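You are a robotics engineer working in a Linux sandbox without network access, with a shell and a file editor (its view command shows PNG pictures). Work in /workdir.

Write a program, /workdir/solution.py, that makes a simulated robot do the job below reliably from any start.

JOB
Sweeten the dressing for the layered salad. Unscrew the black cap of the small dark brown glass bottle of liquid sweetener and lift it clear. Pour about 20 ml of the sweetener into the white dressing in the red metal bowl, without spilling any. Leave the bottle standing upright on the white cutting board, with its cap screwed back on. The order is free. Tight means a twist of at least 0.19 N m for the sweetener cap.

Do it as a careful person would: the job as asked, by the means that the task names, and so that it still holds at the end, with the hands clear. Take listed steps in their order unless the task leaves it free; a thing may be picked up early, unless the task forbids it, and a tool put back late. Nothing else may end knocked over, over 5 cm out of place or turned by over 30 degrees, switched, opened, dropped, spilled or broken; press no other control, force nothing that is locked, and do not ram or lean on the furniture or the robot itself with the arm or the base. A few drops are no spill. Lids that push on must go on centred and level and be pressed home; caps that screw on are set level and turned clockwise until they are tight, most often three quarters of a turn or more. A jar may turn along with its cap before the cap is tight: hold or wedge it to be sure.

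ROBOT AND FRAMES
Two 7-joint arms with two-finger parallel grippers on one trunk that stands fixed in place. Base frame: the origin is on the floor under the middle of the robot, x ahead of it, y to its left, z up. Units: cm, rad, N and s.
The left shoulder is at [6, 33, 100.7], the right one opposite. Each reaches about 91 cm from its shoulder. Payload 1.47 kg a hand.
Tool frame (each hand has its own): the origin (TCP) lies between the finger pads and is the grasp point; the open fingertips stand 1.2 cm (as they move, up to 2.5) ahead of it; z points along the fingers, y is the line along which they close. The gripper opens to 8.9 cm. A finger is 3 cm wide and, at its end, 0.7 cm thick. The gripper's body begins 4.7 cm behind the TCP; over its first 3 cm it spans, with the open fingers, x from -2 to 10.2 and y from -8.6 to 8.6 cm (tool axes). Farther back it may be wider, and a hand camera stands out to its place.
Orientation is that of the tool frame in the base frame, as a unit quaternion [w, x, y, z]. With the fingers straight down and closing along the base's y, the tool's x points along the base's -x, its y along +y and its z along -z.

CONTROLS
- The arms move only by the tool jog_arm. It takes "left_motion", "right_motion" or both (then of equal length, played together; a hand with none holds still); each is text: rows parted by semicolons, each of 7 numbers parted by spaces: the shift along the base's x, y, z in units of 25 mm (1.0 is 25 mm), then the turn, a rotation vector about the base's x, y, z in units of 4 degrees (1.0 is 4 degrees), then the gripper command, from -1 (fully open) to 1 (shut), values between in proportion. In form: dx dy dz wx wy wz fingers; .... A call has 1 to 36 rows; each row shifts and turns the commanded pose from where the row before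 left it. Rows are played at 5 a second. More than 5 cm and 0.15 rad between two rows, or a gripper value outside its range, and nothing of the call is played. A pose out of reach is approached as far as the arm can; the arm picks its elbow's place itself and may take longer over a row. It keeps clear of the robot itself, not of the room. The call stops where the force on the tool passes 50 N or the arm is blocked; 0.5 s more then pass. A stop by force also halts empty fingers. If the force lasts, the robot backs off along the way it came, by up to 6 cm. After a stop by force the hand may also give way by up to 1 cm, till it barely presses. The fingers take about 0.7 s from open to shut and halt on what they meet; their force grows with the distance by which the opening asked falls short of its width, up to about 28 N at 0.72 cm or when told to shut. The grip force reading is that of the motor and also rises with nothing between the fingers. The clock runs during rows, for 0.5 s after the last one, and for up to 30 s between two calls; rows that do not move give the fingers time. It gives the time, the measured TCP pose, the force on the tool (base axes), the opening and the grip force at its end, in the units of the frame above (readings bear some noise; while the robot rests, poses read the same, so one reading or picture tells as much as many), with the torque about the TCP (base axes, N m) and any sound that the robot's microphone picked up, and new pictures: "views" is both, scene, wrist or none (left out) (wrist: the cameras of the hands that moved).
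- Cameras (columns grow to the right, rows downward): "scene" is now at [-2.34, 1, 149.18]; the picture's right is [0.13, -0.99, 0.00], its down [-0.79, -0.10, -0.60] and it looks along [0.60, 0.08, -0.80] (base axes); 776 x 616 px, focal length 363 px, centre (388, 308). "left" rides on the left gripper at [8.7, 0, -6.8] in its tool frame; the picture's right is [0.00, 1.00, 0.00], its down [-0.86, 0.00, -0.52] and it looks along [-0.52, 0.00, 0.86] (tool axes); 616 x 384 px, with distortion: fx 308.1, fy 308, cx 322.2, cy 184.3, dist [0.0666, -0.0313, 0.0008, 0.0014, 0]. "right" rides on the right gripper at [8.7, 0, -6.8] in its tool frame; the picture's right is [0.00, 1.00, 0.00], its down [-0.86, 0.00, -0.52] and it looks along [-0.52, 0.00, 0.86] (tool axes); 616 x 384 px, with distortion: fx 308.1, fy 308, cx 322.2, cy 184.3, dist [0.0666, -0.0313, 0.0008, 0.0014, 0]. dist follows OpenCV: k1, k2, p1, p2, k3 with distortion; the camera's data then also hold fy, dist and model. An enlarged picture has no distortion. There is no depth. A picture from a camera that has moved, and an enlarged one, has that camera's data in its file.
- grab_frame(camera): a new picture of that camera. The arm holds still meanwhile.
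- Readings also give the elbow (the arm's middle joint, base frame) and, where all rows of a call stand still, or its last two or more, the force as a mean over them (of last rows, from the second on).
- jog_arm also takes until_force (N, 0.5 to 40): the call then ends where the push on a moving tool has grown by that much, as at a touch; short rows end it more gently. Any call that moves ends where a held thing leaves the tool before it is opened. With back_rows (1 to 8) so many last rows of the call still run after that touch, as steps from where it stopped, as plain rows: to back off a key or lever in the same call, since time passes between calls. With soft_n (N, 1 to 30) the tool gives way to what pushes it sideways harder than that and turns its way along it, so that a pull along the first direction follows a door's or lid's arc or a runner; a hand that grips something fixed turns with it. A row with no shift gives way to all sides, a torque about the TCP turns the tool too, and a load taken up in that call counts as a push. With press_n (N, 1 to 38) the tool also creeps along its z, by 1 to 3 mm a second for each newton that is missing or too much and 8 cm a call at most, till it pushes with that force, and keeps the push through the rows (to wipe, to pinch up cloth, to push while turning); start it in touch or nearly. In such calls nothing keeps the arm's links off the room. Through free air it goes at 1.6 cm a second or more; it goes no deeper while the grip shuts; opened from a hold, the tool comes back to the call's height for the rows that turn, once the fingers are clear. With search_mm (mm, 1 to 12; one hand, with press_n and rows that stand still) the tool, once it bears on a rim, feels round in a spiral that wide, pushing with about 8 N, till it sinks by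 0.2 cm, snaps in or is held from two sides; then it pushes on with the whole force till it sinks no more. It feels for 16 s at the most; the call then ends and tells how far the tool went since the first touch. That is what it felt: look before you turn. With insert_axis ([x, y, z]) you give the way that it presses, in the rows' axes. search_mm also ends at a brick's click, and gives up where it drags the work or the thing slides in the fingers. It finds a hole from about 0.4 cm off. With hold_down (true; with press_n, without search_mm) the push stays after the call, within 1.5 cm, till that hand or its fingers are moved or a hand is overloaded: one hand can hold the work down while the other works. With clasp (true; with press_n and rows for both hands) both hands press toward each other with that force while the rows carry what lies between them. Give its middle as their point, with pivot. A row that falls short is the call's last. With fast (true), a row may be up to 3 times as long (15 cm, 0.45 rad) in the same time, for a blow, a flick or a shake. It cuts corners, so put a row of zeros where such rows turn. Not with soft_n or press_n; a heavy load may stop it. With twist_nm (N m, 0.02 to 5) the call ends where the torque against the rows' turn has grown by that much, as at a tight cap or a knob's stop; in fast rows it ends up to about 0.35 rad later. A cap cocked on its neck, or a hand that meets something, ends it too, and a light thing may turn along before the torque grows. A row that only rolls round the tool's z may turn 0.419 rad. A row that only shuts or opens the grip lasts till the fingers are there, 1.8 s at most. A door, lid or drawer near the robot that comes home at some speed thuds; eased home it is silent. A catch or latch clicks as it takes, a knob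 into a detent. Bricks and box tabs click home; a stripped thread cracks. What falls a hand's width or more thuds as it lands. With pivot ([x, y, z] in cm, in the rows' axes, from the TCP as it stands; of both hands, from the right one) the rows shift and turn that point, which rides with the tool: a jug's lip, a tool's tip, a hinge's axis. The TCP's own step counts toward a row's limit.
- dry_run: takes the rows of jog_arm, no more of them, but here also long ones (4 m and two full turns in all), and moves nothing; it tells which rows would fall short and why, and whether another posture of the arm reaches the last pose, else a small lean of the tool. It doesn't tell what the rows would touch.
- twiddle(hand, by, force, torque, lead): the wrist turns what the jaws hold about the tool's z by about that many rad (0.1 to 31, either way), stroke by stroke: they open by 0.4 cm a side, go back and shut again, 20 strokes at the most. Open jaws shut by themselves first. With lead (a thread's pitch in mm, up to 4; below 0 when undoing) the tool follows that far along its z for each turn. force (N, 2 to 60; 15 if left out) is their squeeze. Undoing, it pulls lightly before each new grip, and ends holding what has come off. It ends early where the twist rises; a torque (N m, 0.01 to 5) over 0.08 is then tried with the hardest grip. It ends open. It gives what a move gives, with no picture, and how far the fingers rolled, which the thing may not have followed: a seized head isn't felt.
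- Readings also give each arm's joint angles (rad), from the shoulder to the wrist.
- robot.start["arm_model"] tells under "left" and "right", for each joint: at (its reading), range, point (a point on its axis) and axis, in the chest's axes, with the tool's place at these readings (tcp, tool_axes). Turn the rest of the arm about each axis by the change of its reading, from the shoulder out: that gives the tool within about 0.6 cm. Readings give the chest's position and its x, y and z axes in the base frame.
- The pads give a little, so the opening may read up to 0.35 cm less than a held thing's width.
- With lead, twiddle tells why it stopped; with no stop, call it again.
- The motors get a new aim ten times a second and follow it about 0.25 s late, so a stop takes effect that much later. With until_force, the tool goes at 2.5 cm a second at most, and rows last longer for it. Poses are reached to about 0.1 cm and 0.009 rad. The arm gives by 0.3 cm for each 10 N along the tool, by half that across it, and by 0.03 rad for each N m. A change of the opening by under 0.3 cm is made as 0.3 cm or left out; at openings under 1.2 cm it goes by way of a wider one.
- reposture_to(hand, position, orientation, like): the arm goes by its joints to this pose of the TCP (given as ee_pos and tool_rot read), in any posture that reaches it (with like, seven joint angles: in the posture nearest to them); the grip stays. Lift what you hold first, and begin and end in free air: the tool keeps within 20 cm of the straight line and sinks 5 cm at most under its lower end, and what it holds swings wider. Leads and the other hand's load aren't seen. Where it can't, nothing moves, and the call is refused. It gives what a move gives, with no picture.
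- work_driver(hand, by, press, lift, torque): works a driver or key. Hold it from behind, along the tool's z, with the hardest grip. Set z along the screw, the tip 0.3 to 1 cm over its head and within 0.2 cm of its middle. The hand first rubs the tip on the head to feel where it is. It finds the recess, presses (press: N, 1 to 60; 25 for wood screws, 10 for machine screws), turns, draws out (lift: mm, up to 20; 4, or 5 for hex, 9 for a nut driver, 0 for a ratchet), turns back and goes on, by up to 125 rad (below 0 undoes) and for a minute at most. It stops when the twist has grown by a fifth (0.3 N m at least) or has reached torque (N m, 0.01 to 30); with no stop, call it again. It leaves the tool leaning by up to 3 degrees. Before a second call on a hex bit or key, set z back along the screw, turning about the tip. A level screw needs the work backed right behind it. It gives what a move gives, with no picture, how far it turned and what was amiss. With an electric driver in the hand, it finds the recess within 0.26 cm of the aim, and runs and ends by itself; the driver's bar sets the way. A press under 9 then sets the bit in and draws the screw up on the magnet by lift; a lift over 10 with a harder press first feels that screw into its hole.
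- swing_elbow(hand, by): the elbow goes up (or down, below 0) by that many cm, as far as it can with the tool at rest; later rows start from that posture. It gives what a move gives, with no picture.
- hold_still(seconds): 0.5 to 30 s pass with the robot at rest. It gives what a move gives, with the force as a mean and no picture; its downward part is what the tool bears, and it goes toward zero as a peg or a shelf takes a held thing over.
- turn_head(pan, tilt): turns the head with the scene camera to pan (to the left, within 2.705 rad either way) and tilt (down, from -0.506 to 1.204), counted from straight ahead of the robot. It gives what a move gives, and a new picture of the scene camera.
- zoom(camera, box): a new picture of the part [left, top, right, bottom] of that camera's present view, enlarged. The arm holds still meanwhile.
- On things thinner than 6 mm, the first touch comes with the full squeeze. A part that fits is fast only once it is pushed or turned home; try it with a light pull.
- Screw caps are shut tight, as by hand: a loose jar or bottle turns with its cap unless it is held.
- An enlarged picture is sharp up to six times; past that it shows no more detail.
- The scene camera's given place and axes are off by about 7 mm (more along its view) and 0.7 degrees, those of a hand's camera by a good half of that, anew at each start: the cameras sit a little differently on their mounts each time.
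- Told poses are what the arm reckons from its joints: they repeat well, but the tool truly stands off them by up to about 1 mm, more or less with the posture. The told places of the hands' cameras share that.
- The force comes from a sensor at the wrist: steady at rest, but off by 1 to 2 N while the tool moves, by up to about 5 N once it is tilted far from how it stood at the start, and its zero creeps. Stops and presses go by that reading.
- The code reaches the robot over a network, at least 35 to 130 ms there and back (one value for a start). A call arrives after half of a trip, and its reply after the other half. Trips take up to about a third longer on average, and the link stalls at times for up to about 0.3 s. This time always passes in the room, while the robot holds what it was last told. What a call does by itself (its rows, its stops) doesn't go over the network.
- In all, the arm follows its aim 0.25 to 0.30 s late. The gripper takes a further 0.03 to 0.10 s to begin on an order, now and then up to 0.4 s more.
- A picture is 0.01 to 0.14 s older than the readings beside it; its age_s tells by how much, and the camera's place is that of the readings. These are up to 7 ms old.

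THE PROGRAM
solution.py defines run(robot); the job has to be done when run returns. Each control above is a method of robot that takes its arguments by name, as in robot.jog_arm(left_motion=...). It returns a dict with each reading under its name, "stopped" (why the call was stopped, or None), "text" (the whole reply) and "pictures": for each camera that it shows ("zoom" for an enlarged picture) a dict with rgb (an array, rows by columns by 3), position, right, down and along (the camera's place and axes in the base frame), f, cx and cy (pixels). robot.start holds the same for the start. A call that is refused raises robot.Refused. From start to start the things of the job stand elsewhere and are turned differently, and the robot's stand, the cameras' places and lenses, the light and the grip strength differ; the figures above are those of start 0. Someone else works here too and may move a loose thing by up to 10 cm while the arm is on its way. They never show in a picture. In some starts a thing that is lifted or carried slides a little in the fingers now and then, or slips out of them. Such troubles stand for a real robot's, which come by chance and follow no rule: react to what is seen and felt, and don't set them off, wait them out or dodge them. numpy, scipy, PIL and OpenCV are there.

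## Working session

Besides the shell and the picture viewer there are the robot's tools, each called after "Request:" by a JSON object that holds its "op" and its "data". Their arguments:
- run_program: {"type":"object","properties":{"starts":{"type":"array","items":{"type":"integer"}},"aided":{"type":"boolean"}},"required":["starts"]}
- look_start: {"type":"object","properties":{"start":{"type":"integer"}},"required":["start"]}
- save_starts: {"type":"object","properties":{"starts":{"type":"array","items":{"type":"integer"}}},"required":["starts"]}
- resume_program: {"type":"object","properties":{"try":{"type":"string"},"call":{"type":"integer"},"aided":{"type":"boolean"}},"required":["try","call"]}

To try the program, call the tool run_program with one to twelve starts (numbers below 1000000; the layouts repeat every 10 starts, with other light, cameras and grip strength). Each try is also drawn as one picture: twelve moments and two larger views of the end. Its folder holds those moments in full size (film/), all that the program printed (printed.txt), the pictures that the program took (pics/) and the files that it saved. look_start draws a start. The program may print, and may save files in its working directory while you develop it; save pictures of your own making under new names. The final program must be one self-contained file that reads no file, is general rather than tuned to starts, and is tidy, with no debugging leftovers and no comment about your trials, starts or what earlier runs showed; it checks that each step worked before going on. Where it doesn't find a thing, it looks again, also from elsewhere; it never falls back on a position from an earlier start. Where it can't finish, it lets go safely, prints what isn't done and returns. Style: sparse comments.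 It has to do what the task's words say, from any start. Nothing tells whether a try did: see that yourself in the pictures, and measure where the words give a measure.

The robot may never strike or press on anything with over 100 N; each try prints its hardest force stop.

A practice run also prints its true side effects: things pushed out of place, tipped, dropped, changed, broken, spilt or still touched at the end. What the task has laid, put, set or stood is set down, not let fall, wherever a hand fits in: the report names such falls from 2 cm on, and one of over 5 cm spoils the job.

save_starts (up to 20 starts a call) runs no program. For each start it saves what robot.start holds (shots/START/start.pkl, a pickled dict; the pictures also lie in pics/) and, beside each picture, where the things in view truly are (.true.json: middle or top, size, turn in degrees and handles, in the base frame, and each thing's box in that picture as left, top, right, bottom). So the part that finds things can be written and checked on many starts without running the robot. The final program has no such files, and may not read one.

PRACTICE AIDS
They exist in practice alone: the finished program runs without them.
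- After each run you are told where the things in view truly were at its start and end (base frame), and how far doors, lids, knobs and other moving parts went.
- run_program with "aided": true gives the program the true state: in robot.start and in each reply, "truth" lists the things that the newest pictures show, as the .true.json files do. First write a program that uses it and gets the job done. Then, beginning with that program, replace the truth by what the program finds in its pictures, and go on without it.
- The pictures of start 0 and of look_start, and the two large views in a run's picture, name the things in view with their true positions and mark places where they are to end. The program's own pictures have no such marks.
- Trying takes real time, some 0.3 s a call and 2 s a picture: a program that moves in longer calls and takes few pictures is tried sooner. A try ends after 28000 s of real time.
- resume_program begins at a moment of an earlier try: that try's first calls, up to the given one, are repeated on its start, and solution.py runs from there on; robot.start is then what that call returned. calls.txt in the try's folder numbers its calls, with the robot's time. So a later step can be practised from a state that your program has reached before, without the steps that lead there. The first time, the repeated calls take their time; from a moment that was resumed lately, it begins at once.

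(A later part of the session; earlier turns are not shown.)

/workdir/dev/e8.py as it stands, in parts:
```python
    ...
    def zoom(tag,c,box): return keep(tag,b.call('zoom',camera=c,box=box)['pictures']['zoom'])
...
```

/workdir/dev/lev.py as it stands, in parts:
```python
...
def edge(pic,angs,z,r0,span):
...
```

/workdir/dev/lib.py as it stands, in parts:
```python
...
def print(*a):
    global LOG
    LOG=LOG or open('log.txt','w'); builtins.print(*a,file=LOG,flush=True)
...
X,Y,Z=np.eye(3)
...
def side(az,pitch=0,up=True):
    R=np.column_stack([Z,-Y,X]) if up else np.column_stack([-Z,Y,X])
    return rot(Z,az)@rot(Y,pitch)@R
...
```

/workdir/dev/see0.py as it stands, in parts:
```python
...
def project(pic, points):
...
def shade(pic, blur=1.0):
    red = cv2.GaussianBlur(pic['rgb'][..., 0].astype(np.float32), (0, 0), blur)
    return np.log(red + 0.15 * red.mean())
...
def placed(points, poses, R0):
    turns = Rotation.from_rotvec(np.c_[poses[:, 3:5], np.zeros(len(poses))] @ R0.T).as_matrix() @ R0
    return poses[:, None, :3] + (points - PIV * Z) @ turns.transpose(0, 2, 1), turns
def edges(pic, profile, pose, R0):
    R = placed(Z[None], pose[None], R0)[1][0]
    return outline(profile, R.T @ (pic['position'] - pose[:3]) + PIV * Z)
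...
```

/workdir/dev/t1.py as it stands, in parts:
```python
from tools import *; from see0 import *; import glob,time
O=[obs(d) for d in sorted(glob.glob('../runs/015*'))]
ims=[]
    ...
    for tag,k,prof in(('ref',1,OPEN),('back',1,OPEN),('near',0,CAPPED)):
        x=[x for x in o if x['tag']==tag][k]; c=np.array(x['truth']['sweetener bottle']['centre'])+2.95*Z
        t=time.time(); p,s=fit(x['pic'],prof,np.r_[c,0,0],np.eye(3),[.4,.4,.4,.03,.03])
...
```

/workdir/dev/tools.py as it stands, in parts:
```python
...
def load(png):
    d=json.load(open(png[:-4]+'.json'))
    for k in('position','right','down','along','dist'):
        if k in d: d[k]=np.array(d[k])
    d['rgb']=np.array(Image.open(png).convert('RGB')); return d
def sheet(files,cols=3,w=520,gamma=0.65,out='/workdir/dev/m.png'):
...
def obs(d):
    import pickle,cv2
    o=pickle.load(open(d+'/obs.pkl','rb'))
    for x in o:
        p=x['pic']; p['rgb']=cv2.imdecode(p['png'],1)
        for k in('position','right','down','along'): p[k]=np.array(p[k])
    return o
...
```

View /workdir/dev/m.png

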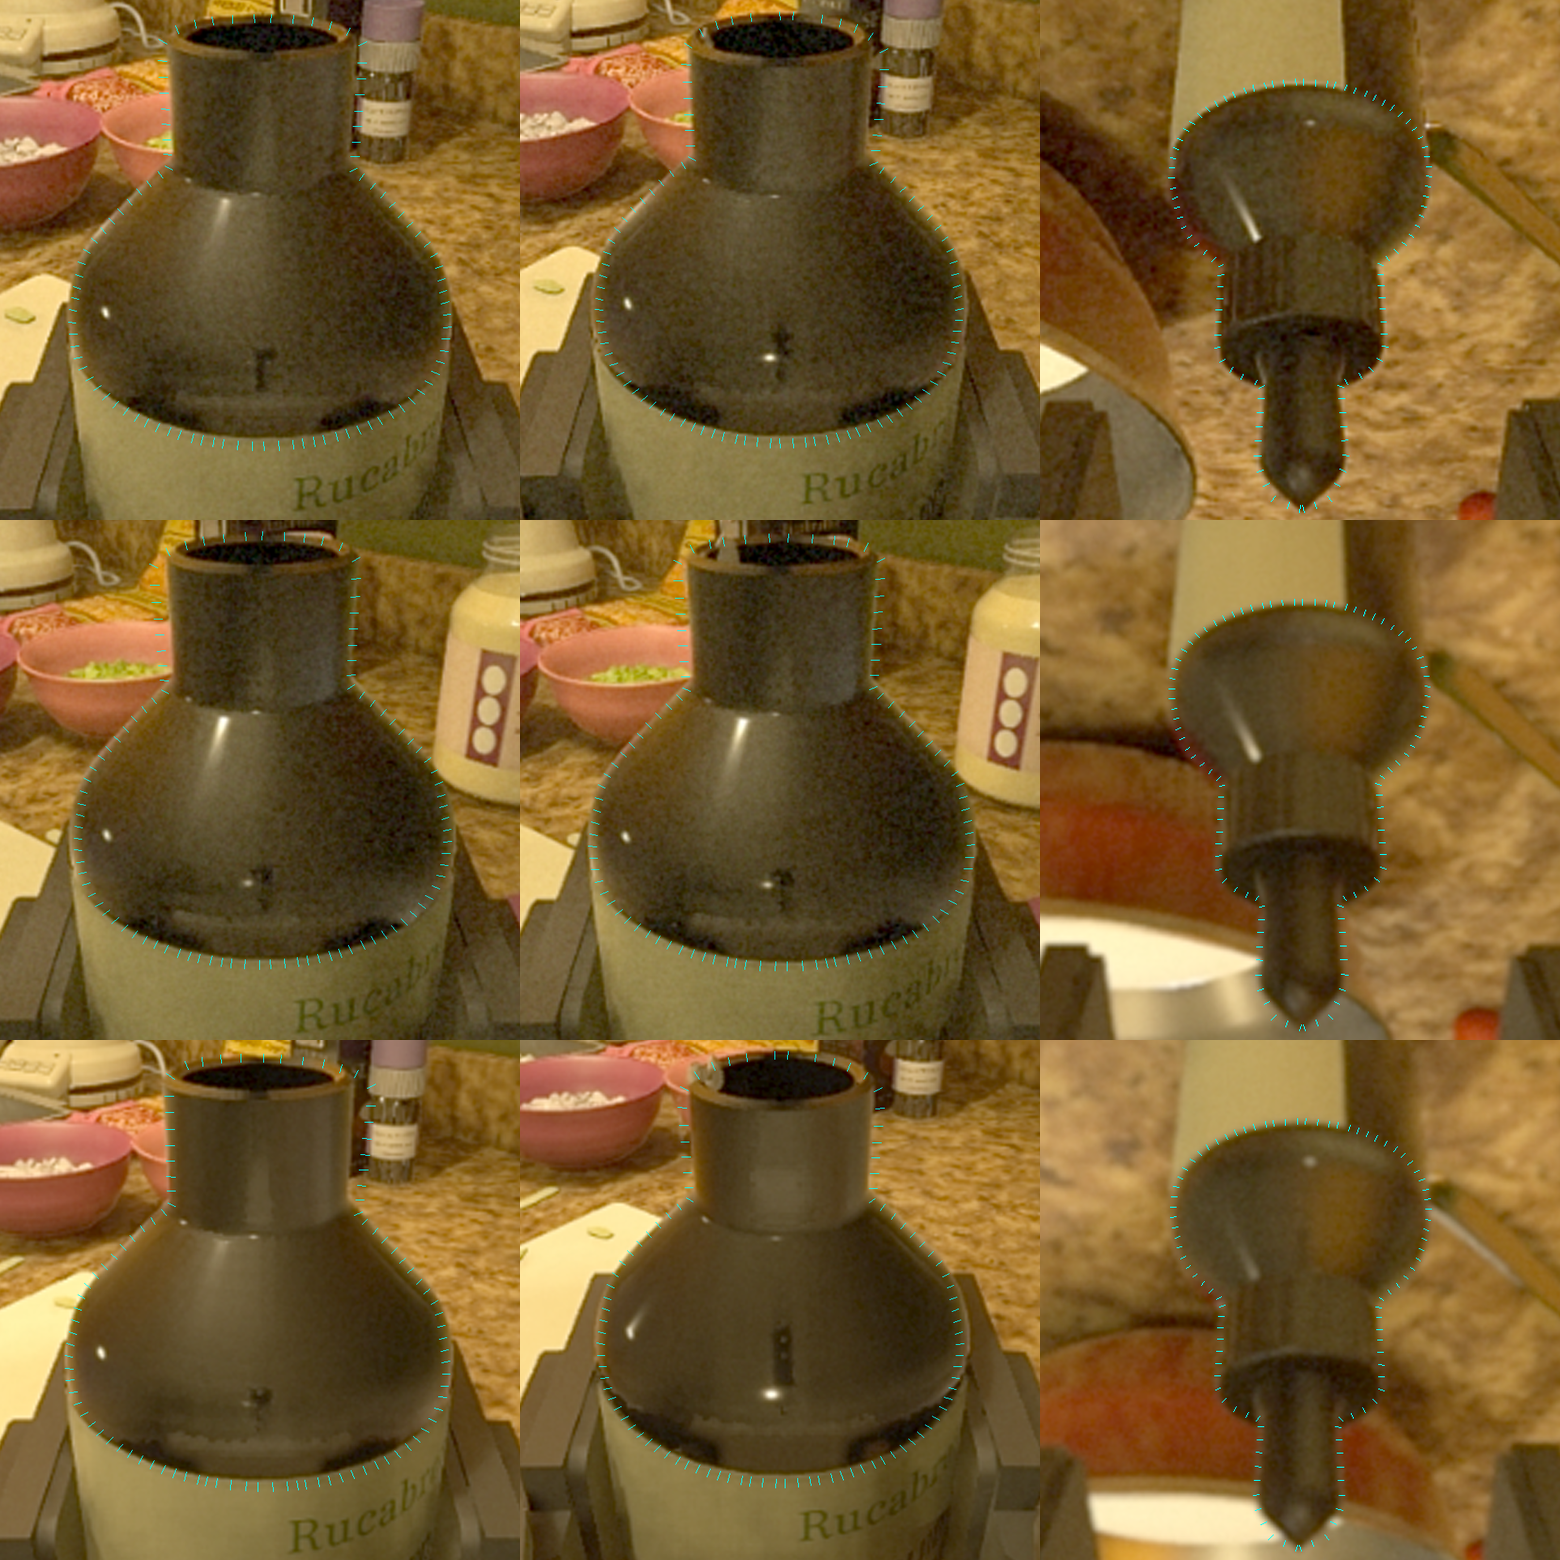

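```bash
cd /workdir/dev; cat > calib.py <<'E'
from tools import *; from see0 import *; import glob,time,pickle
from scipy.optimize import least_squares
from scipy.sparse import lil_matrix
O=[obs(d) for d in sorted(glob.glob('../runs/015*'))]
def profs(q):
    g=[(q[0],2.45),(q[1],2.45),(7.0,q[2]),(7.3,q[3]),(7.7,q[4]),(8.1,q[5]),(q[6],q[7])]
    return g+[(q[8],q[7])], g[:6]+[(q[9]-.02,q[7]),(q[9],q[10]),(q[11],q[10]),(q[11]+.02,q[12]),(11,q[13]),(12.2,q[14]),(12.7,q[15]),(q[16],.05)]
q=np.array([6.4,6.6,2.35,2.2,1.87,1.48,8.5,1.02,10.1,8.6,1.4,10.3,.72,.62,.66,.5,13.1]); q0=q.copy()
S=[]
for o in O:
    for tag,k,pi in(('ref',1,0),('back',1,0),('over',0,0),('near',0,1),('hover',0,1),('end',0,1)):
        x=[x for x in o if x['tag']==tag][k]; t=x['truth']['sweetener bottle']; c=np.array(t['centre'])+2.95*Z
        p,s=fit(x['pic'],profs(q)[pi],np.r_[c,0,0],np.eye(3),[.4,.4,.4,.02,.02])
        if s>.4: S.append(dict(pic=x['pic'],pi=pi,c=c,p=p,tag=tag,tilt=t['tilt'],L=shade(x['pic'],.8)))
print(len(S))
def rays(pic,U):
    K=np.array([[pic['f'],0,pic['cx']],[0,pic.get('fy',pic['f']),pic['cy']],[0,0,1]])
    n=cv2.undistortPoints(U[:,None].astype(np.float64),K,np.array(pic['dist']))[:,0]
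    return np.outer(n[:,0],pic['right'])+np.outer(n[:,1],pic['down'])+pic['along']
def sd(s,prof,p,D):
    R=placed(Z[None],p[None],np.eye(3))[1][0]; e=R.T@(s['pic']['position']-p[:3])+PIV*Z; d=D@R
    H,Rr=np.transpose(prof); h=np.concatenate([np.linspace(a,b,14) for a,b in zip(H,H[1:])]); r=np.concatenate([np.linspace(a,b,14) for a,b in zip(Rr,Rr[1:])])
    t=(h-e[2])/d[:,2:]
    return (np.hypot(e[0]+t*d[:,:1],e[1]+t*d[:,1:2])-r).min(1)
for it in range(3):
    for s in S:
        prof=profs(q)[s['pi']]; P,N=edges(s['pic'],prof,s['p'],np.eye(3))
        U=project(s['pic'],placed(P,s['p'][None],np.eye(3))[0][0]); V=project(s['pic'],placed(P+.1*N,s['p'][None],np.eye(3))[0][0]); n=(V-U)/np.linalg.norm(V-U,axis=1)[:,None]
        T=np.arange(-4,4.01,.1); red=cv2.GaussianBlur(s['pic']['rgb'][...,0].astype(np.float32),(0,0),.8)
        W=(U[:,None]+T[:,None]*n[:,None]).astype(np.float32); v=cv2.remap(red,W,None,cv2.INTER_CUBIC); L=cv2.remap(s['L'],W,None,cv2.INTER_CUBIC)
        g=v[:,20:]-v[:,:-20]; k=g.argmax(1); ok=((L[:,20:]-L[:,:-20])[np.arange(len(k)),k]>.2)&(k>2)&(k<g.shape[1]-3)
        E=(U+T[k+10][:,None]*n)[ok]; s['D']=rays(s['pic'],E)
        sc=sd(s,prof,s['p'],rays(s['pic'],E+.5*n[ok]))-sd(s,prof,s['p'],rays(s['pic'],E-.5*n[ok])); good=sc>.005; s['D']=s['D'][good]; s['sc']=sc[good]
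    def res(x):
        pr=profs(x[:17]); out=[(x[:17]-q0)/.3]
        for i,s in enumerate(S):
            p=x[17+5*i:22+5*i]
            out+=[sd(s,pr[s['pi']],p,s['D'])/s['sc']/.7,(p[:3]-s['c'])/.3,p[3:]/np.radians(.6+s['tilt'])]
        return np.concatenate(out)
    x=np.r_[q,np.concatenate([s['p'] for s in S])]; J=lil_matrix((len(res(x)),len(x))); J[:,:17]=1; r=17
    for i,s in enumerate(S): m=len(s['D'])+5; J[r:r+m,17+5*i:22+5*i]=1; r+=m
    sol=least_squares(res,x,jac_sparsity=J,loss='soft_l1',x_scale=np.r_[np.full(17,.1),np.tile([.1,.1,.1,.02,.02],len(S))],max_nfev=25); x=sol.x; q=x[:17]
    for i,s in enumerate(S): s['p']=x[17+5*i:22+5*i]
    print(q.round(2),np.median(np.abs(sol.fun)))
for tag in('ref','back','over','near','hover','end'):
    E=np.array([np.r_[s['p'][:3]-s['c'],np.degrees(s['p'][3:])] for s in S if s['tag']==tag]); print(tag,len(E),E.mean(0).round(2),E.std(0).round(2))
print([[tuple(np.round(v,2).tolist()) for v in p] for p in profs(q)])
E
time python3 calib.py
```

```text
60
[ 6.42  6.42  2.38  2.23  1.87  1.52  8.56  1.04 10.04  8.54  1.38 10.35
  0.65  0.59  0.68  0.48 13.11] 0.4625923240564453
[ 6.41  6.41  2.4   2.25  1.87  1.52  8.58  1.04 10.02  8.54  1.38 10.34
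  0.65  0.61  0.68  0.49 13.1 ] 0.4909070022354803
[ 6.41  6.41  2.4   2.24  1.86  1.52  8.59  1.04 10.02  8.54  1.38 10.34
  0.65  0.61  0.67  0.49 13.1 ] 0.5018489794323275
ref 10 [ 0.04  0.14  0.14  0.17 -0.39] [0.33 0.32 0.2  0.19 0.27]
back 10 [-0.03  0.08  0.13  0.82 -0.81] [0.31 0.32 0.19 0.8  0.46]
over 10 [ 0.03  0.1   0.17  0.43 -0.5 ] [0.37 0.27 0.2  0.75 1.2 ]
near 10 [ 0.05  0.01 -0.23  0.    0.24] [0.34 0.33 0.14 0.48 0.44]
hover 10 [ 0.05 -0.01 -0.34 -0.03  0.07] [0.32 0.32 0.14 0.36 0.24]
end 10 [-0.01  0.05 -0.31 -0.13  0.08] [0.32 0.29 0.17 0.21 0.24]
[[(6.41, 2.45), (6.41, 2.45), (7.0, 2.4), (7.3, 2.24), (7.7, 1.86), (8.1, 1.52), (8.59, 1.04), (10.02, 1.04)], [(6.41, 2.45), (6.41, 2.45), (7.0, 2.4), (7.3, 2.24), (7.7, 1.86), (8.1, 1.52), (8.52, 1.04), (8.54, 1.38), (10.34, 1.38), (10.36, 0.65), (11.0, 0.61), (12.2, 0.67), (12.7, 0.49), (13.1, 0.05)]]/workdir/dev/calib.py:28: RuntimeWarning: invalid value encountered in divide
  U=project(s['pic'],placed(P,s['p'][None],np.eye(3))[0][0]); V=project(s['pic'],placed(P+.1*N,s['p'][None],np.eye(3))[0][0]); n=(V-U)/np.linalg.norm(V-U,axis=1)[:,None]

real	0m44.139s
user	0m41.821s
sys	0m2.463s
```

```bash
cd /workdir/dev; cat > t2.py <<'E'
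from tools import *; from see0 import *; import glob,time
O=[obs(d) for d in sorted(glob.glob('../runs/015*'))]
ims=[]
for i,o in enumerate(O):
    T={x['tag']:x for x in o}; row=[]
    for th in range(76,88,2):
        a,b=[cv2.GaussianBlur(T[c+str(th)]['pic']['rgb'].astype(np.float32).mean(2),(0,0),2.5) for c in'pq']
        d=np.abs(a-b); row.append('%5.1f/%3.1f'%(d.max(),np.median(d)))
        if i in(0,1,3,6,9): 
            im=T['p%d'%th]['pic']['rgb'].copy(); im[...,2]=np.clip(d*12,0,255); ims.append(im)
    print(20+i,*row, round(T['q76']['t']-T['p76']['t'],2))
sheet(ims,6,270,gamma=.7)
E
python3 t2.py
```

```text
20  17.3/3.6  15.0/2.9  12.5/2.5 145.0/2.6 127.4/6.0 122.3/1.2 0.0
21   9.7/0.8   8.7/2.5  17.9/5.5  10.5/2.6   8.4/1.8 145.1/6.7 0.0
22  21.7/4.2  29.4/7.0  21.8/1.6  18.3/2.6  15.4/1.4 154.2/1.3 0.0
23  32.4/6.0   7.1/0.9  43.5/11.2 141.1/0.7 176.2/5.6 125.4/4.9 0.0
24   4.6/0.2   2.5/0.2  11.0/0.4   5.8/1.2   3.7/0.7 184.7/3.5 0.0
25  16.0/3.8  20.1/4.9  20.4/1.1  16.1/0.5   4.4/0.5 134.3/0.7 0.0
26  21.9/2.4   6.1/1.5  13.5/0.8  22.1/5.0   4.6/0.7 131.9/0.5 0.0
27  18.6/4.6   8.7/1.7  11.8/1.7  12.0/2.0   5.5/0.7 171.2/0.8 0.0
28  14.4/0.4   5.3/1.2  18.1/4.8  26.9/6.1 137.9/3.7  90.8/3.0 0.0
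29  11.4/2.7  19.7/5.2  17.6/2.1 162.4/1.6 151.8/0.4  84.1/0.6 0.0
```

View /workdir/dev/m.png

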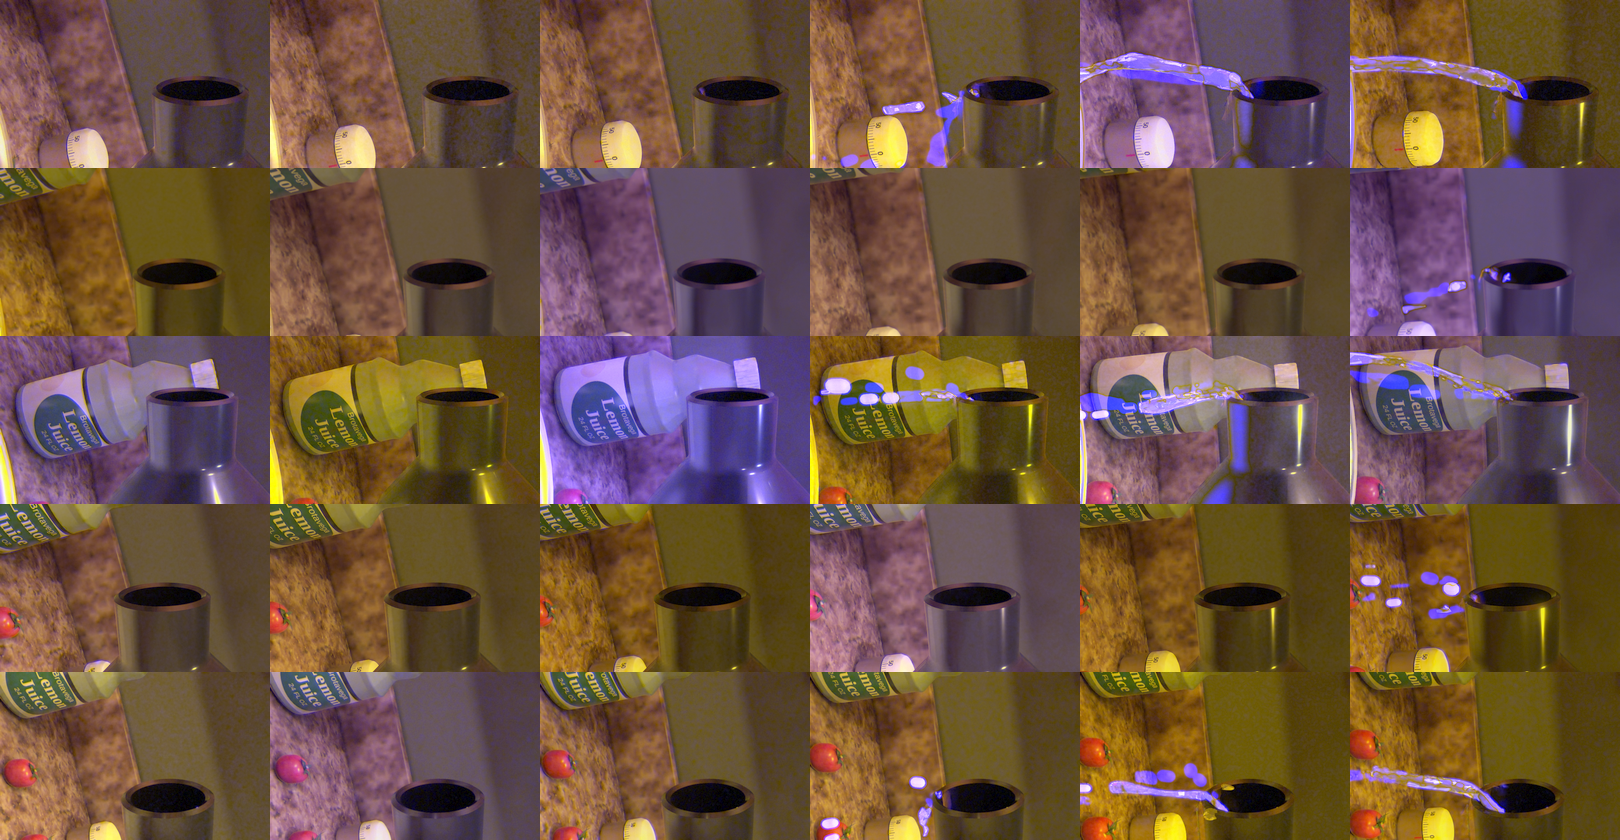

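```bash
cd /workdir/dev; python3 - <<'E'
from tools import *
import glob
ims=[]
O=[obs(d) for d in sorted(glob.glob('../runs/015*'))]
for i in(1,2,8):
    o=O[i]; g=lambda t,k=0:[x['pic']['rgb'] for x in o if x['tag']==t][k]
    ims+=[g('park')[60:445,80:696],g('bowl')[60:445,80:696],g('t45',1)[60:445,80:696],g('over'),g('t45'),g('above',1)[60:445,80:696]]
sheet(ims,3,500,gamma=0.8)
E
```

```text
(no output)
```

View /workdir/dev/m.png

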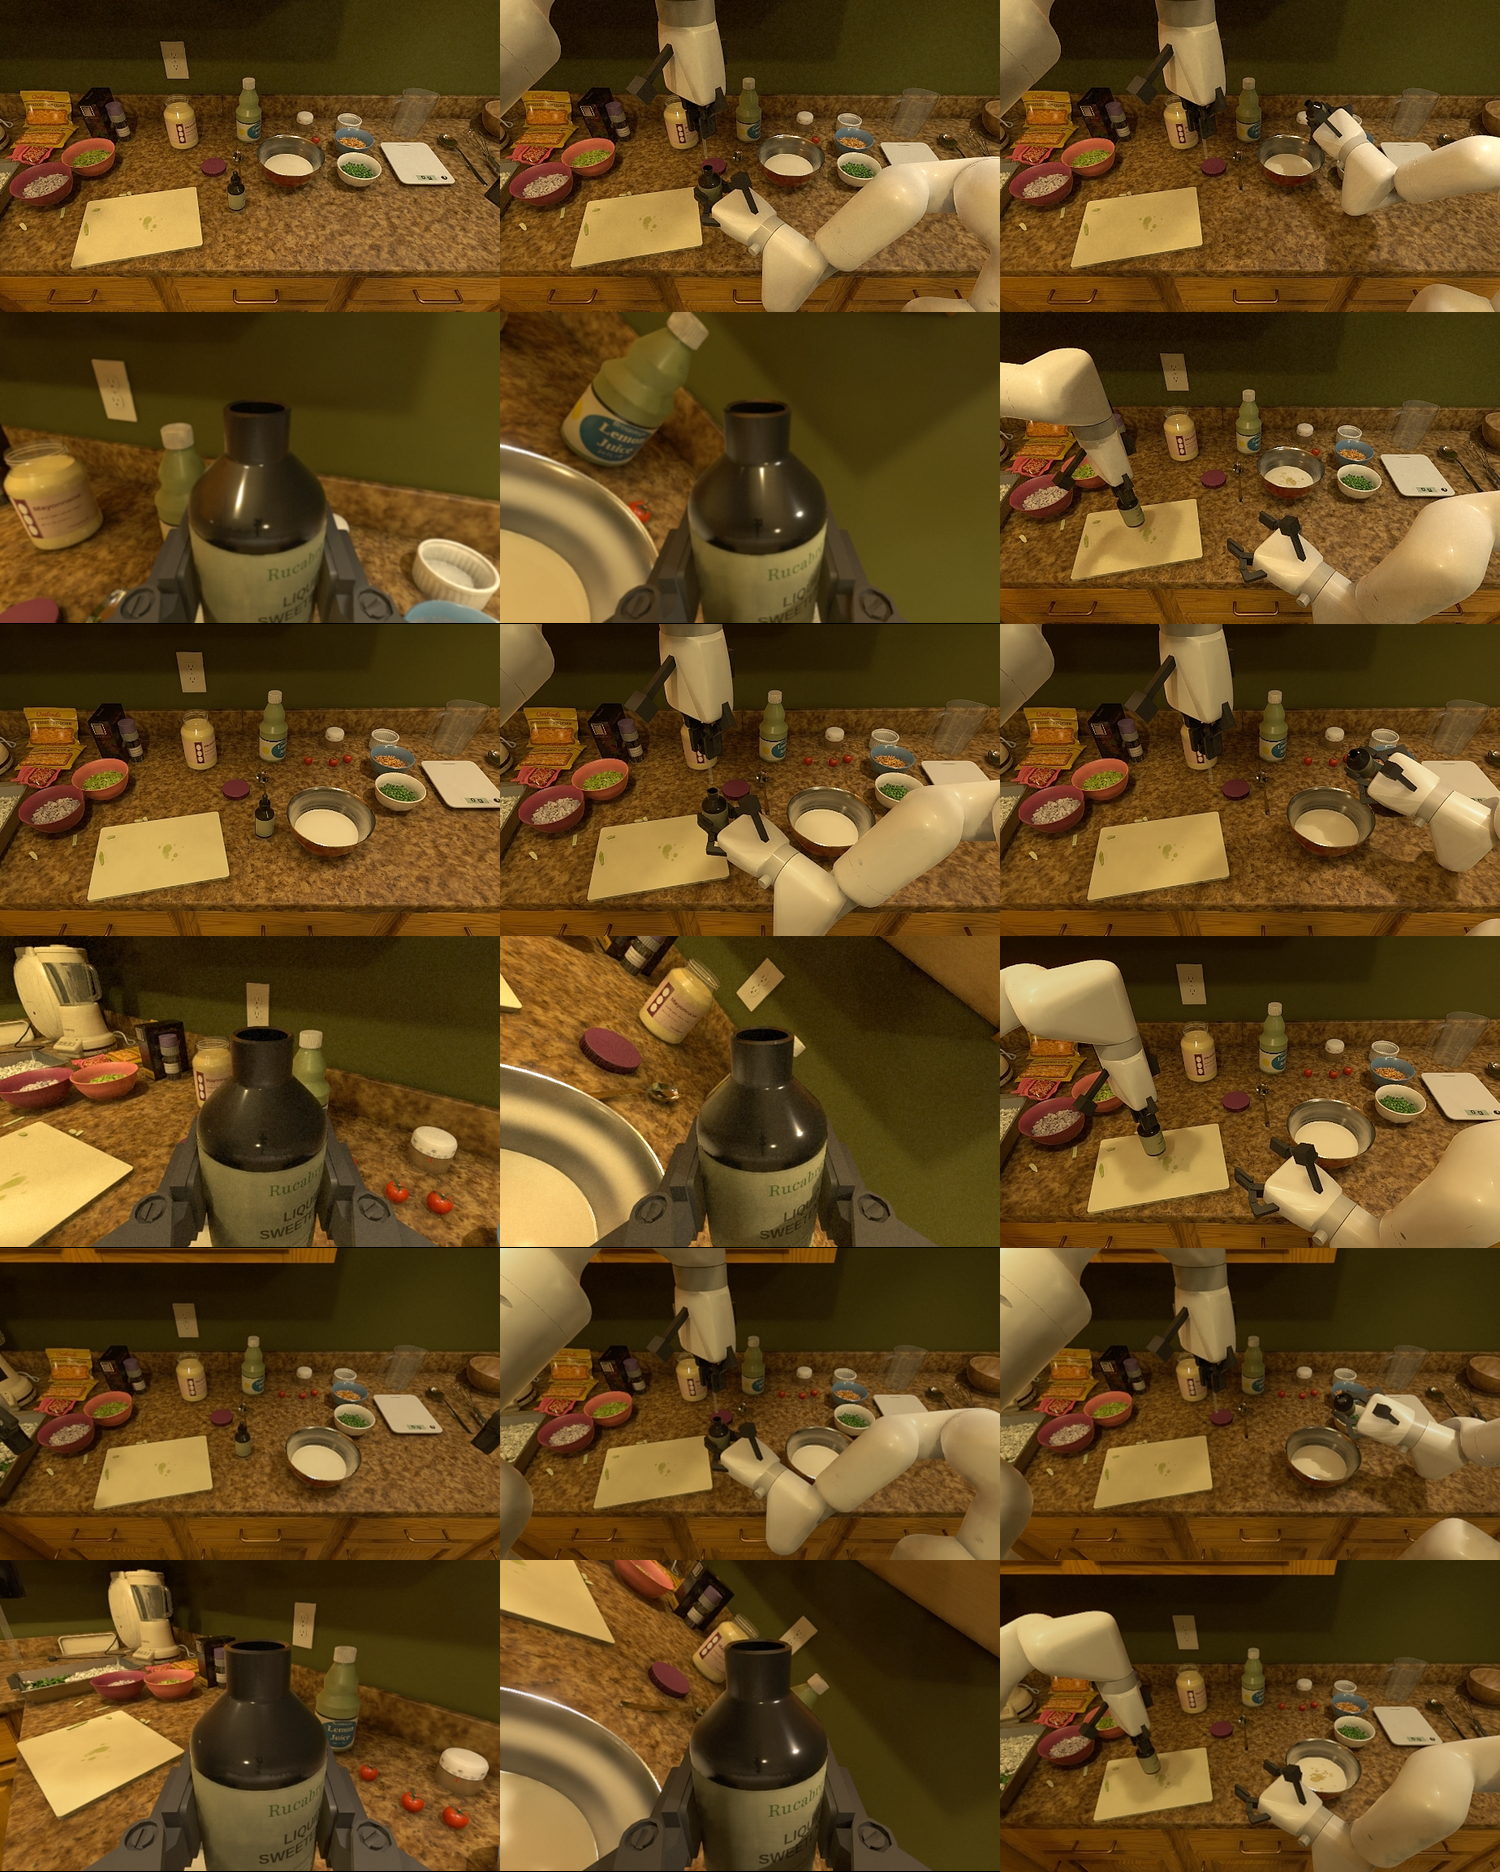

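```bash
cd /workdir/dev; cat > p1_see.py <<'E'
"""Unscrew the sweetener bottle, pour about 20 ml into the dressing, cap it and stand it on the board.

The left hand lifts the bottle by its cap and passes it to the right hand, unscrews the cap and
keeps it. The right hand pours. Lengths are in cm, angles in degrees unless they say otherwise.
"""
import cv2
import numpy as np
from scipy.spatial.transform import Rotation

X, Y, Z = np.eye(3)

COUNTER = 91.4
WORKTOP = (25, 85, -45, 60)  # x and y limits of the search

# (height, radius) of the dark parts of the bottle, from the upper edge of its label on
SHOULDER = [(6.53, 2.41), (7.1, 2.36), (7.4, 2.21), (7.8, 1.83), (8.2, 1.5), (8.63, 1.04)]
OPEN_BOTTLE = SHOULDER + [(10.1, 1.03)]
CAPPED_BOTTLE = SHOULDER + [(8.65, 1.36), (10.4, 1.36), (10.42, 0.64), (11.1, 0.6), (12.2, 0.66),
                            (12.7, 0.48), (13.1, 0.05)]
MOUTH, MOUTH_RADIUS, COLLAR_TOP = 10.1, 0.85, 10.35
BOWL_RIM, BOWL_RADIUS, DRESSING, DRESSING_RADIUS = 8.9, 10.1, 3.6, 7.0
BOARD_HALF, BOARD_TOP = np.array([11.0, 15.5]), 1.0


def unit(v):
    return v / (np.linalg.norm(v, axis=-1, keepdims=True) + 1e-9)


def turn(axis, degrees):
    return Rotation.from_rotvec(np.radians(degrees) * axis).as_matrix()


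def circle(count):
    angles = np.arange(count) * 2 * np.pi / count
    return np.c_[np.cos(angles), np.sin(angles), np.zeros(count)]


# A shape takes the camera's place in the thing's own frame and gives points on the edges seen
# from there, each with the direction toward the lighter side.

def turned_outline(profile, eye, count=45):
    away, high = np.hypot(eye[0], eye[1]), eye[2]
    h = np.linspace(profile[0][0], profile[-1][0], 160)
    r = np.minimum(np.interp(h, *np.transpose(profile)), 0.9 * away)
    # Cast every ring onto the plane through the axis and keep the widest one at each level.
    ends = high + (h - high) * away / (away + np.outer([-1, 1], r))
    level = np.linspace(ends.min() + 1e-3, ends.max() - 1e-3, 400)
    scale = np.clip((level[:, None] - high) / (h - high + 1e-9), 0.1, 10)
    x = away * (1 - 1 / scale)
    y = np.sqrt(np.maximum(r * r - x * x, 0))
    ring = (y * scale).argmax(1)
    x, y, scale = (a[np.arange(len(level)), ring] for a in (x, y, scale))
    u, v = y * scale, level * away / np.hypot(away, high - h.mean())
    length = np.r_[0, np.cumsum(np.hypot(np.diff(u), np.diff(v)))]
    keep = np.searchsorted(length, np.linspace(0, length[-1], count)).clip(0, len(v) - 1)
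    toward = unit(eye * [1, 1, 0])
    across = np.cross(Z, toward)
    up = unit(np.cross(eye - h.mean() * Z, across))
    spine = np.outer(x[keep], toward) + np.outer(h[ring[keep]], Z)
    du, dv = np.gradient(u[keep]), np.gradient(v[keep])
    return (np.vstack([spine + np.outer(y[keep], s * across) for s in (1, -1)]),
            np.vstack([unit(np.outer(dv, s * across) - np.outer(du, up)) for s in (1, -1)]))


def capped_bottle(eye):
    return turned_outline(CAPPED_BOTTLE, eye)


def open_bottle(eye):
    points, normals = turned_outline(OPEN_BOTTLE, eye)
    ring = circle(24)
    return np.vstack([points, MOUTH_RADIUS * ring + MOUTH * Z]), np.vstack([normals, ring])


def dressing(eye):
    """The part of the dressing's surface that the bowl's rim leaves in view."""
    scale = (eye[2] - DRESSING) / (eye[2] - BOWL_RIM)
    window, reach = eye * [1, 1, 0] * (1 - scale), BOWL_RADIUS * scale
    ring = circle(48)
    offset = DRESSING_RADIUS * ring - window
    hidden = np.linalg.norm(offset, axis=1, keepdims=True) > reach
    points = np.where(hidden, window + reach * unit(offset), DRESSING_RADIUS * ring)
    return points + DRESSING * Z, -np.where(hidden, unit(offset), ring)


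def board(eye):
    along = np.linspace(-0.92, 0.92, 14)
    sides = [(s * a, b) for a, b in ((X, Y), (Y, X)) for s in (1, -1)]
    points = np.vstack([out + np.outer(along, b) for out, b in sides]) * np.r_[BOARD_HALF, 0]
    return points + BOARD_TOP * Z, np.repeat([-out for out, _ in sides], len(along), axis=0)


class View:
    """A picture in which shapes are fitted. A pose is a thing's foot and its rotation vector."""

    def __init__(self, picture):
        self.camera = picture
        self.eye = np.asarray(picture['position'], float)
        self.axes = np.array([picture[k] for k in ('right', 'down', 'along')], float)
        self.rgb = cv2.GaussianBlur(picture['rgb'].astype(np.float32), (0, 0), 0.9)
        self.red, self.green, self.blue = (np.log(c + 0.15 * c.mean() + 1) for c in cv2.split(self.rgb))

    def pixels(self, points):
        camera = self.camera
        x, y, depth = np.moveaxis((points - self.eye) @ self.axes.T, -1, 0)
        x, y = x / np.maximum(depth, 0.01), y / np.maximum(depth, 0.01)
        if camera.get('dist') is not None:
            k1, k2, p1, p2 = camera['dist'][:4]
            r2 = np.minimum(x * x + y * y, 2)
            k = 1 + k1 * r2 + k2 * r2 * r2
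            x, y = (x * k + 2 * p1 * x * y + p2 * (r2 + 2 * x * x),
                    y * k + 2 * p2 * x * y + p1 * (r2 + 2 * y * y))
        return np.stack([camera['cx'] + camera['f'] * x,
                         camera['cy'] + camera.get('fy', camera['f']) * y], -1)

    def box(self, points):
        """The box round the points, for zoom."""
        uv, size = self.pixels(points), self.red.shape[::-1]
        low = np.clip(uv.min(0), 0, np.subtract(size, 60))
        return [int(v) for v in (*low, *np.clip(uv.max(0), low + 60, size))]

    def sample(self, layer, points):
        return cv2.remap(layer, self.pixels(points).astype(np.float32), None, cv2.INTER_LINEAR,
                         borderValue=np.nan)

    def score(self, shape, layer, poses, gap):
        """How clearly the shape's edges show, from -1 to 1, at each of some neighbouring poses."""
        turns = Rotation.from_rotvec(poses[:, 3:]).as_matrix()
        middle = poses.mean(0)
        points, normals = shape(Rotation.from_rotvec(-middle[3:]).apply(self.eye - middle[:3]))
        light, dark = (self.sample(layer, poses[:, None, :3] + (points + s * normals) @ turns.transpose(0, 2, 1))
                       for s in (gap, -gap))
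        return np.nan_to_num(np.tanh((light - dark) / 0.5)).mean(1)

    def refine(self, shape, layer, pose, freedom, gaps, rounds=12):
        """Narrows down the best pose within the rows of freedom. Gives it with its score."""
        random = np.random.default_rng(0)
        spread = ident = np.eye(len(freedom))
        for gap in np.geomspace(*gaps, rounds):
            steps = random.multivariate_normal(np.zeros(len(freedom)), spread, 160 * len(freedom))
            best = steps[np.argsort(self.score(shape, layer, pose + steps @ freedom, gap))[-len(steps) // 16:]]
            pose = pose + best.mean(0) @ freedom
            spread = best.T @ best / len(best) + ident * (0.05 * gap / gaps[0]) ** 2
        return pose, self.score(shape, layer, pose[None], (gaps[0] + gaps[1]) / 2)[0]

    def search(self, shape, layer, area, height, step, yaws=(0,), keep=4):
        """The best few poses of an upright thing in the area, refined, the best one first."""
        tile = np.mgrid[0:10:step, 0:10:step].reshape(2, -1).T
        found = []
        for x in np.arange(area[0], area[1], 10):
            for y in np.arange(area[2], area[3], 10):
                for yaw in np.radians(yaws):
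                    poses = np.c_[tile + (x, y), np.tile([height, 0, 0, yaw], (len(tile), 1))]
                    scores = self.score(shape, layer, poses, 0.8 * step)
                    found.append((poses[scores.argmax()], scores.max()))
        freedom = np.diag([step, step, 0, 0, 0, 0.08])[[0, 1, 5] if len(yaws) > 1 else [0, 1]]
        found = [self.refine(shape, layer, pose, freedom, (0.8 * step, 0.4 * step), 5)
                 for pose, _ in sorted(found, key=lambda f: -f[1])[:keep]]
        return sorted(found, key=lambda f: -f[1])
E
cat > t3.py <<'E'
from tools import *; from p1_see import *; import glob,time,pickle,json
D=[]
for d in sorted(glob.glob('../runs/015*')):
    o=obs(d); g=lambda t,k=0:[x for x in o if x['tag']==t][k]
    for tag,k,what in(('park',0,'bdc'),('t45',1,'d'),('bowl',0,'d'),('above',1,'c'),('end',1,'bc')):
        x=g(tag,k); D.append((d[-2:]+tag,x['pic'],x['truth'],what))
for i in range(20):
    s=pickle.load(open('../shots/%d/start.pkl'%i,'rb')); T={t['name']:t for t in json.load(open('../shots/%d/pics/000_scene.true.json'%i))['things']}
    D.append(('%02dstart'%i,s['pictures']['scene'],T,'bdc'))
R={}
for name,pic,T,what in D:
    v=View(pic)
    for w in what:
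        n={'b':'sweetener bottle','d':'steel bowl','c':'cutting board'}[w]
        if n not in T: continue
        t=time.time()
        f=v.search(capped_bottle,v.red,WORKTOP,COUNTER+('end' in name),.5,keep=6) if w=='b' else v.search(dressing,v.blue,WORKTOP,COUNTER,1.25,keep=6) if w=='d' else v.search(board,v.blue,WORKTOP,COUNTER,2,range(0,180,10))
        c=np.array(T[n]['centre'][:2]); e=f[0][0][:2]-c
        other=max([s for p,s in f if np.linalg.norm(p[:2]-c)>4]+[0])
        R.setdefault((w,name[2:]),[]).append((*e,f[0][1],other,time.time()-t))
for k,v in sorted(R.items()):
    v=np.array(v); print(k,len(v),'bias',np.median(v[:,:2],0).round(1),'maxerr',np.linalg.norm(v[:,:2],axis=1).max().round(1),'score min/med',v[:,2].min().round(2),np.median(v[:,2]).round(2),'other max',v[:,3].max().round(2),'t',v[:,4].mean().round(2))
E
python3 t3.py
```

```text
('b', 'end') 10 bias [ 0.7 -0.1] maxerr 2.8 score min/med 0.89 0.94 other max 0.61 t 0.56
('b', 'park') 10 bias [ 0.9 -0.2] maxerr 2.1 score min/med 0.76 0.89 other max 0.49 t 0.55
('b', 'start') 20 bias [-0.1  0.2] maxerr 2.4 score min/med 0.81 0.86 other max 0.58 t 0.51
('c', 'above') 10 bias [ 0.4 -0.2] maxerr 2.5 score min/med 0.96 0.99 other max 0.59 t 0.63
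('c', 'end') 10 bias [ 0.7 -0.3] maxerr 2.6 score min/med 0.95 0.97 other max 0.67 t 0.6
('c', 'park') 10 bias [ 0.6 -0.5] maxerr 2.6 score min/med 0.98 0.99 other max 0.63 t 0.6
('c', 'start') 20 bias [0.3 0.4] maxerr 2.4 score min/med 0.98 0.99 other max 0.6 t 0.54
('d', 'bowl') 10 bias [-0.1 35.8] maxerr 76.9 score min/med 0.87 0.91 other max 0.93 t 0.12
('d', 'park') 10 bias [ 0.6 -0.2] maxerr 76.9 score min/med 0.87 0.92 other max 0.94 t 0.11
('d', 'start') 20 bias [-0.2  1. ] maxerr 78.3 score min/med 0.81 0.93 other max 0.94 t 0.12
('d', 't45') 10 bias [-1.5 69.5] maxerr 76.8 score min/med 0.83 0.91 other max 0.93 t 0.12
```

```bash
cd /workdir/dev; cat > t4.py <<'E'
exec(open('t3.py').read().split('R={}')[0])
A=[];B=[]
for name,pic,T,what in D:
    if 'd' not in what: continue
    v=View(pic); c=np.array(T['steel bowl']['centre'][:2])
    for p,s in v.search(dressing,v.blue,WORKTOP,COUNTER,1.25,keep=8):
        foot=p[:3]; edge=dressing(v.eye-foot)[0]; mid=edge.mean(0)
        inner=v.sample(v.blue,foot+mid+(edge-mid)*np.array([.2,.45,.7])[:,None,None])
        t=unit((v.eye-foot)*[1,1,0]); wall=foot+np.array([[turn(Z,a)@t*r+h*Z for a in range(-40,41,10)] for r,h in((9.6,7),(9.2,6))])
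        red=np.nanmedian(v.sample(np.log((v.rgb[...,0]+4)/(v.rgb[...,1]+4)),wall))-np.median(np.log((v.rgb[...,0]+4)/(v.rgb[...,1]+4)))
        f=(s,np.nanmedian(inner)-np.percentile(v.blue,99),np.nanmedian(np.abs(np.diff(inner,axis=1))),np.nanstd(inner),red)
        e=np.linalg.norm(foot[:2]-c)
        if e<3: A.append(f)
        elif e>5 and s>.55: B.append(f+(foot[0],foot[1]))
        if e<3 and (s<.7 or red<.1): print(name,np.round(f,2))
A,B=np.array(A),np.array(B); np.set_printoptions(precision=2,suppress=True)
print(len(A),len(B)); print(np.percentile(A,[0,5,50,95,100],axis=0)); print(np.percentile(B,[0,5,50,95,100],axis=0))
print(B[(B[:,1]>-.35)&(B[:,4]>.1)][:20])
E
python3 t4.py; cat > t5.py <<'E'
from tools import *; from p1_see import *; import glob,time
np.set_printoptions(precision=2,suppress=True)
def tilt(ax,a): return np.r_[np.cross(7*Z,ax),ax]*np.radians(a)
E=[]
for d in sorted(glob.glob('../runs/015*')):
    o=obs(d); g=lambda t,k=0:[x for x in o if x['tag']==t][k]; foot=lambda x:np.array(x['truth']['sweetener bottle']['centre'])-5.05*Z
    s=d[-2:]
    for tag in('hover','near','end'):
        x=g(tag); v=View(x['pic']); c=foot(x)
        f=v.search(capped_bottle,v.red,(c[0]-13,c[0]+12,c[1]-13,c[1]+12),c[2],.4,keep=3)
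        p,sc=v.refine(capped_bottle,v.red,f[0][0],np.eye(6)[:3]*.4,(.3,.07))
        other=max([s for q,s in f if np.linalg.norm(q[:2]-c[:2])>3]+[0])
        s+=' | %s %.2f %.2f %.2f'%(p[:3]-c,f[0][1],sc,other)
    print(s)
print()
for d in sorted(glob.glob('../runs/015*')):
    o=obs(d); g=lambda t,k=0:[x for x in o if x['tag']==t][k]; foot=lambda x:np.array(x['truth']['sweetener bottle']['centre'])-5.05*Z
    x=g('ref',1); v=View(x['pic']); R=x['right'][1]; a=unit(R[:,2]*[1,1,0]); y=R[:,1]; t=time.time()
    p0,s0=v.refine(open_bottle,v.red,np.r_[42,8,104.05,0,0,0],np.vstack([np.eye(6)[:3]*.5,tilt(X,1.5),tilt(Y,1.5)]),(.4,.05),16)
    x1=g('back',1); v=View(x1['pic'])
    p1,s1=v.refine(open_bottle,v.red,p0+np.r_[x1['right'][0]-x['right'][0],0,0,0],np.vstack([np.r_[Z,0,0,0]*1.0,np.r_[a,0,0,0]*.4,np.r_[y,0,0,0]*.1,tilt(y,3),tilt(a,.5)]),(.4,.05),16)
    c=lambda p:p[:3]+Rotation.from_rotvec(p[3:]).apply(5.05*Z)
    print(d[-2:],'ref tilt',np.degrees([p0[3:]@y,p0[3:]@a]),'%.2f %.2f'%(s0,s1),'moved',c(p1)-c(p0),'true',foot(x1)-foot(x),'tilt',np.degrees([(p1-p0)[3:]@y,(p1-p0)[3:]@a]),x['truth']['sweetener bottle']['tilt'],x1['truth']['sweetener bottle']['tilt'],'%.1f'%(time.time()-t))
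E
python3 t5.py
```

```text
28bowl [ 0.59 -0.32  0.    0.14  0.17]
07start [ 0.62 -0.04  0.    0.03  0.4 ]
15start [ 0.62 -0.55  0.    0.8   0.68]
57 162
[[ 0.59 -1.07  0.    0.01  0.17]
 [ 0.69 -0.98  0.    0.01  0.4 ]
 [ 0.9  -0.16  0.    0.03  0.61]
 [ 0.96  0.04  0.01  0.38  0.86]
 [ 0.97  0.07  0.01  0.8   0.94]]
[[  0.55  -1.71   0.01   0.08  -0.67  31.97 -43.93]
 [  0.56  -1.37   0.01   0.1   -0.55  51.43 -42.34]
 [  0.68  -0.73   0.03   0.13  -0.04  66.61  49.68]
 [  0.93  -0.4    0.06   0.46   0.71  79.83  57.83]
 [  0.94  -0.34   0.11   0.53   0.75  84.82  59.31]]
[[ 0.91 -0.34  0.04  0.11  0.63 60.73 56.95]]
20 | [ 0.62 -0.17 -0.3 ] 0.75 0.73 0.26 | [ 0.56 -0.1  -0.12] 0.74 0.74 0.38 | [ 0.63 -0.07 -0.48] 0.95 0.94 0.27
21 | [ 0.29 -0.3  -0.55] 0.81 0.80 0.31 | [ 0.34 -0.31 -0.51] 0.76 0.79 0.41 | [ 0.22 -0.21 -0.64] 0.97 0.96 0.34
22 | [ 0.18 -0.28 -0.42] 0.85 0.84 0.23 | [ 0.26 -0.22 -0.38] 0.77 0.79 0.37 | [ 0.22 -0.22 -0.66] 0.96 0.96 0.34
23 | [ 0.05  0.14 -0.22] 0.78 0.77 0.29 | [ 0.03  0.11 -0.12] 0.73 0.72 0.43 | [ 0.13 -0.04 -0.39] 0.97 0.95 0.35
24 | [-0.72  0.34 -0.33] 0.78 0.75 0.26 | [-0.69  0.41 -0.26] 0.74 0.72 0.37 | [-0.6   0.26 -0.2 ] 0.97 0.96 0.33
25 | [-0.21  0.16 -0.48] 0.78 0.75 0.32 | [-0.26  0.23 -0.33] 0.77 0.74 0.39 | [-0.21  0.23 -0.39] 0.97 0.96 0.35
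26 | [-0.1   0.22 -0.12] 0.77 0.75 0.26 | [-0.04  0.27 -0.03] 0.73 0.70 0.39 | [-0.03  0.14 -0.25] 0.97 0.95 0.37
27 | [-0.23  0.76 -0.4 ] 0.74 0.72 0.29 | [-0.27  0.78 -0.37] 0.67 0.65 0.34 | [-0.24  0.67 -0.16] 0.98 0.96 0.32
28 | [-0.01 -0.31 -0.22] 0.89 0.88 0.33 | [-0.01 -0.33 -0.14] 0.87 0.86 0.39 | [ 0.07 -0.43 -0.41] 0.97 0.95 0.39
29 | [-0.05 -0.06 -0.38] 0.84 0.83 0.30 | [-0.08  0.04 -0.26] 0.81 0.80 0.38 | [-0.05 -0.03 -0.56] 0.97 0.96 0.32

20 ref tilt [-3.05 -0.14] 0.76 0.85 moved [-0.14 -0.14 -1.23] true [-0.1 -0.2 -1.2] tilt [2.89 0.55] 0 3 0.5
21 ref tilt [-1.88 -0.16] 0.84 0.86 moved [-0.18 -0.07 -0.42] true [-0.1 -0.1 -0.4] tilt [0.04 0.32] 0 1 0.5
22 ref tilt [-3.05  0.29] 0.79 0.82 moved [-0.1   0.01 -0.19] true [-0.1  0.  -0.2] tilt [1.45 0.08] 0 1 0.6
23 ref tilt [-1.86 -0.76] 0.76 0.74 moved [-0.03 -0.01 -0.05] true [ 0.  -0.1  0. ] tilt [0.88 0.43] 0 0 0.5
24 ref tilt [-2.01 -0.53] 0.77 0.84 moved [-0.18 -0.11 -0.59] true [-0.1 -0.1 -0.6] tilt [0.96 0.15] 0 1 0.5
25 ref tilt [-2.63 -0.5 ] 0.78 0.78 moved [-0.12  0.09  0.08] true [-0.1  0.2  0.1] tilt [-0.16 -0.22] 1 1 0.5
26 ref tilt [-1.86 -0.36] 0.77 0.76 moved [-0.03  0.    0.  ] true [0. 0. 0.] tilt [-0.46 -0.11] 0 0 0.6
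27 ref tilt [-1.04 -0.34] 0.79 0.78 moved [ 0.05 -0.05  0.03] true [0.1 0.  0.1] tilt [0.55 0.14] 0 1 0.6
28 ref tilt [-2.38 -0.23] 0.83 0.81 moved [ 0.07 -0.04  0.07] true [0.1 0.  0.1] tilt [-0.78  0.4 ] 1 0 0.6
29 ref tilt [-1.73 -0.24] 0.73 0.82 moved [-0.23 -0.11 -0.89] true [-0.2 -0.1 -0.9] tilt [2.32 1.22] 0 3 0.5
```

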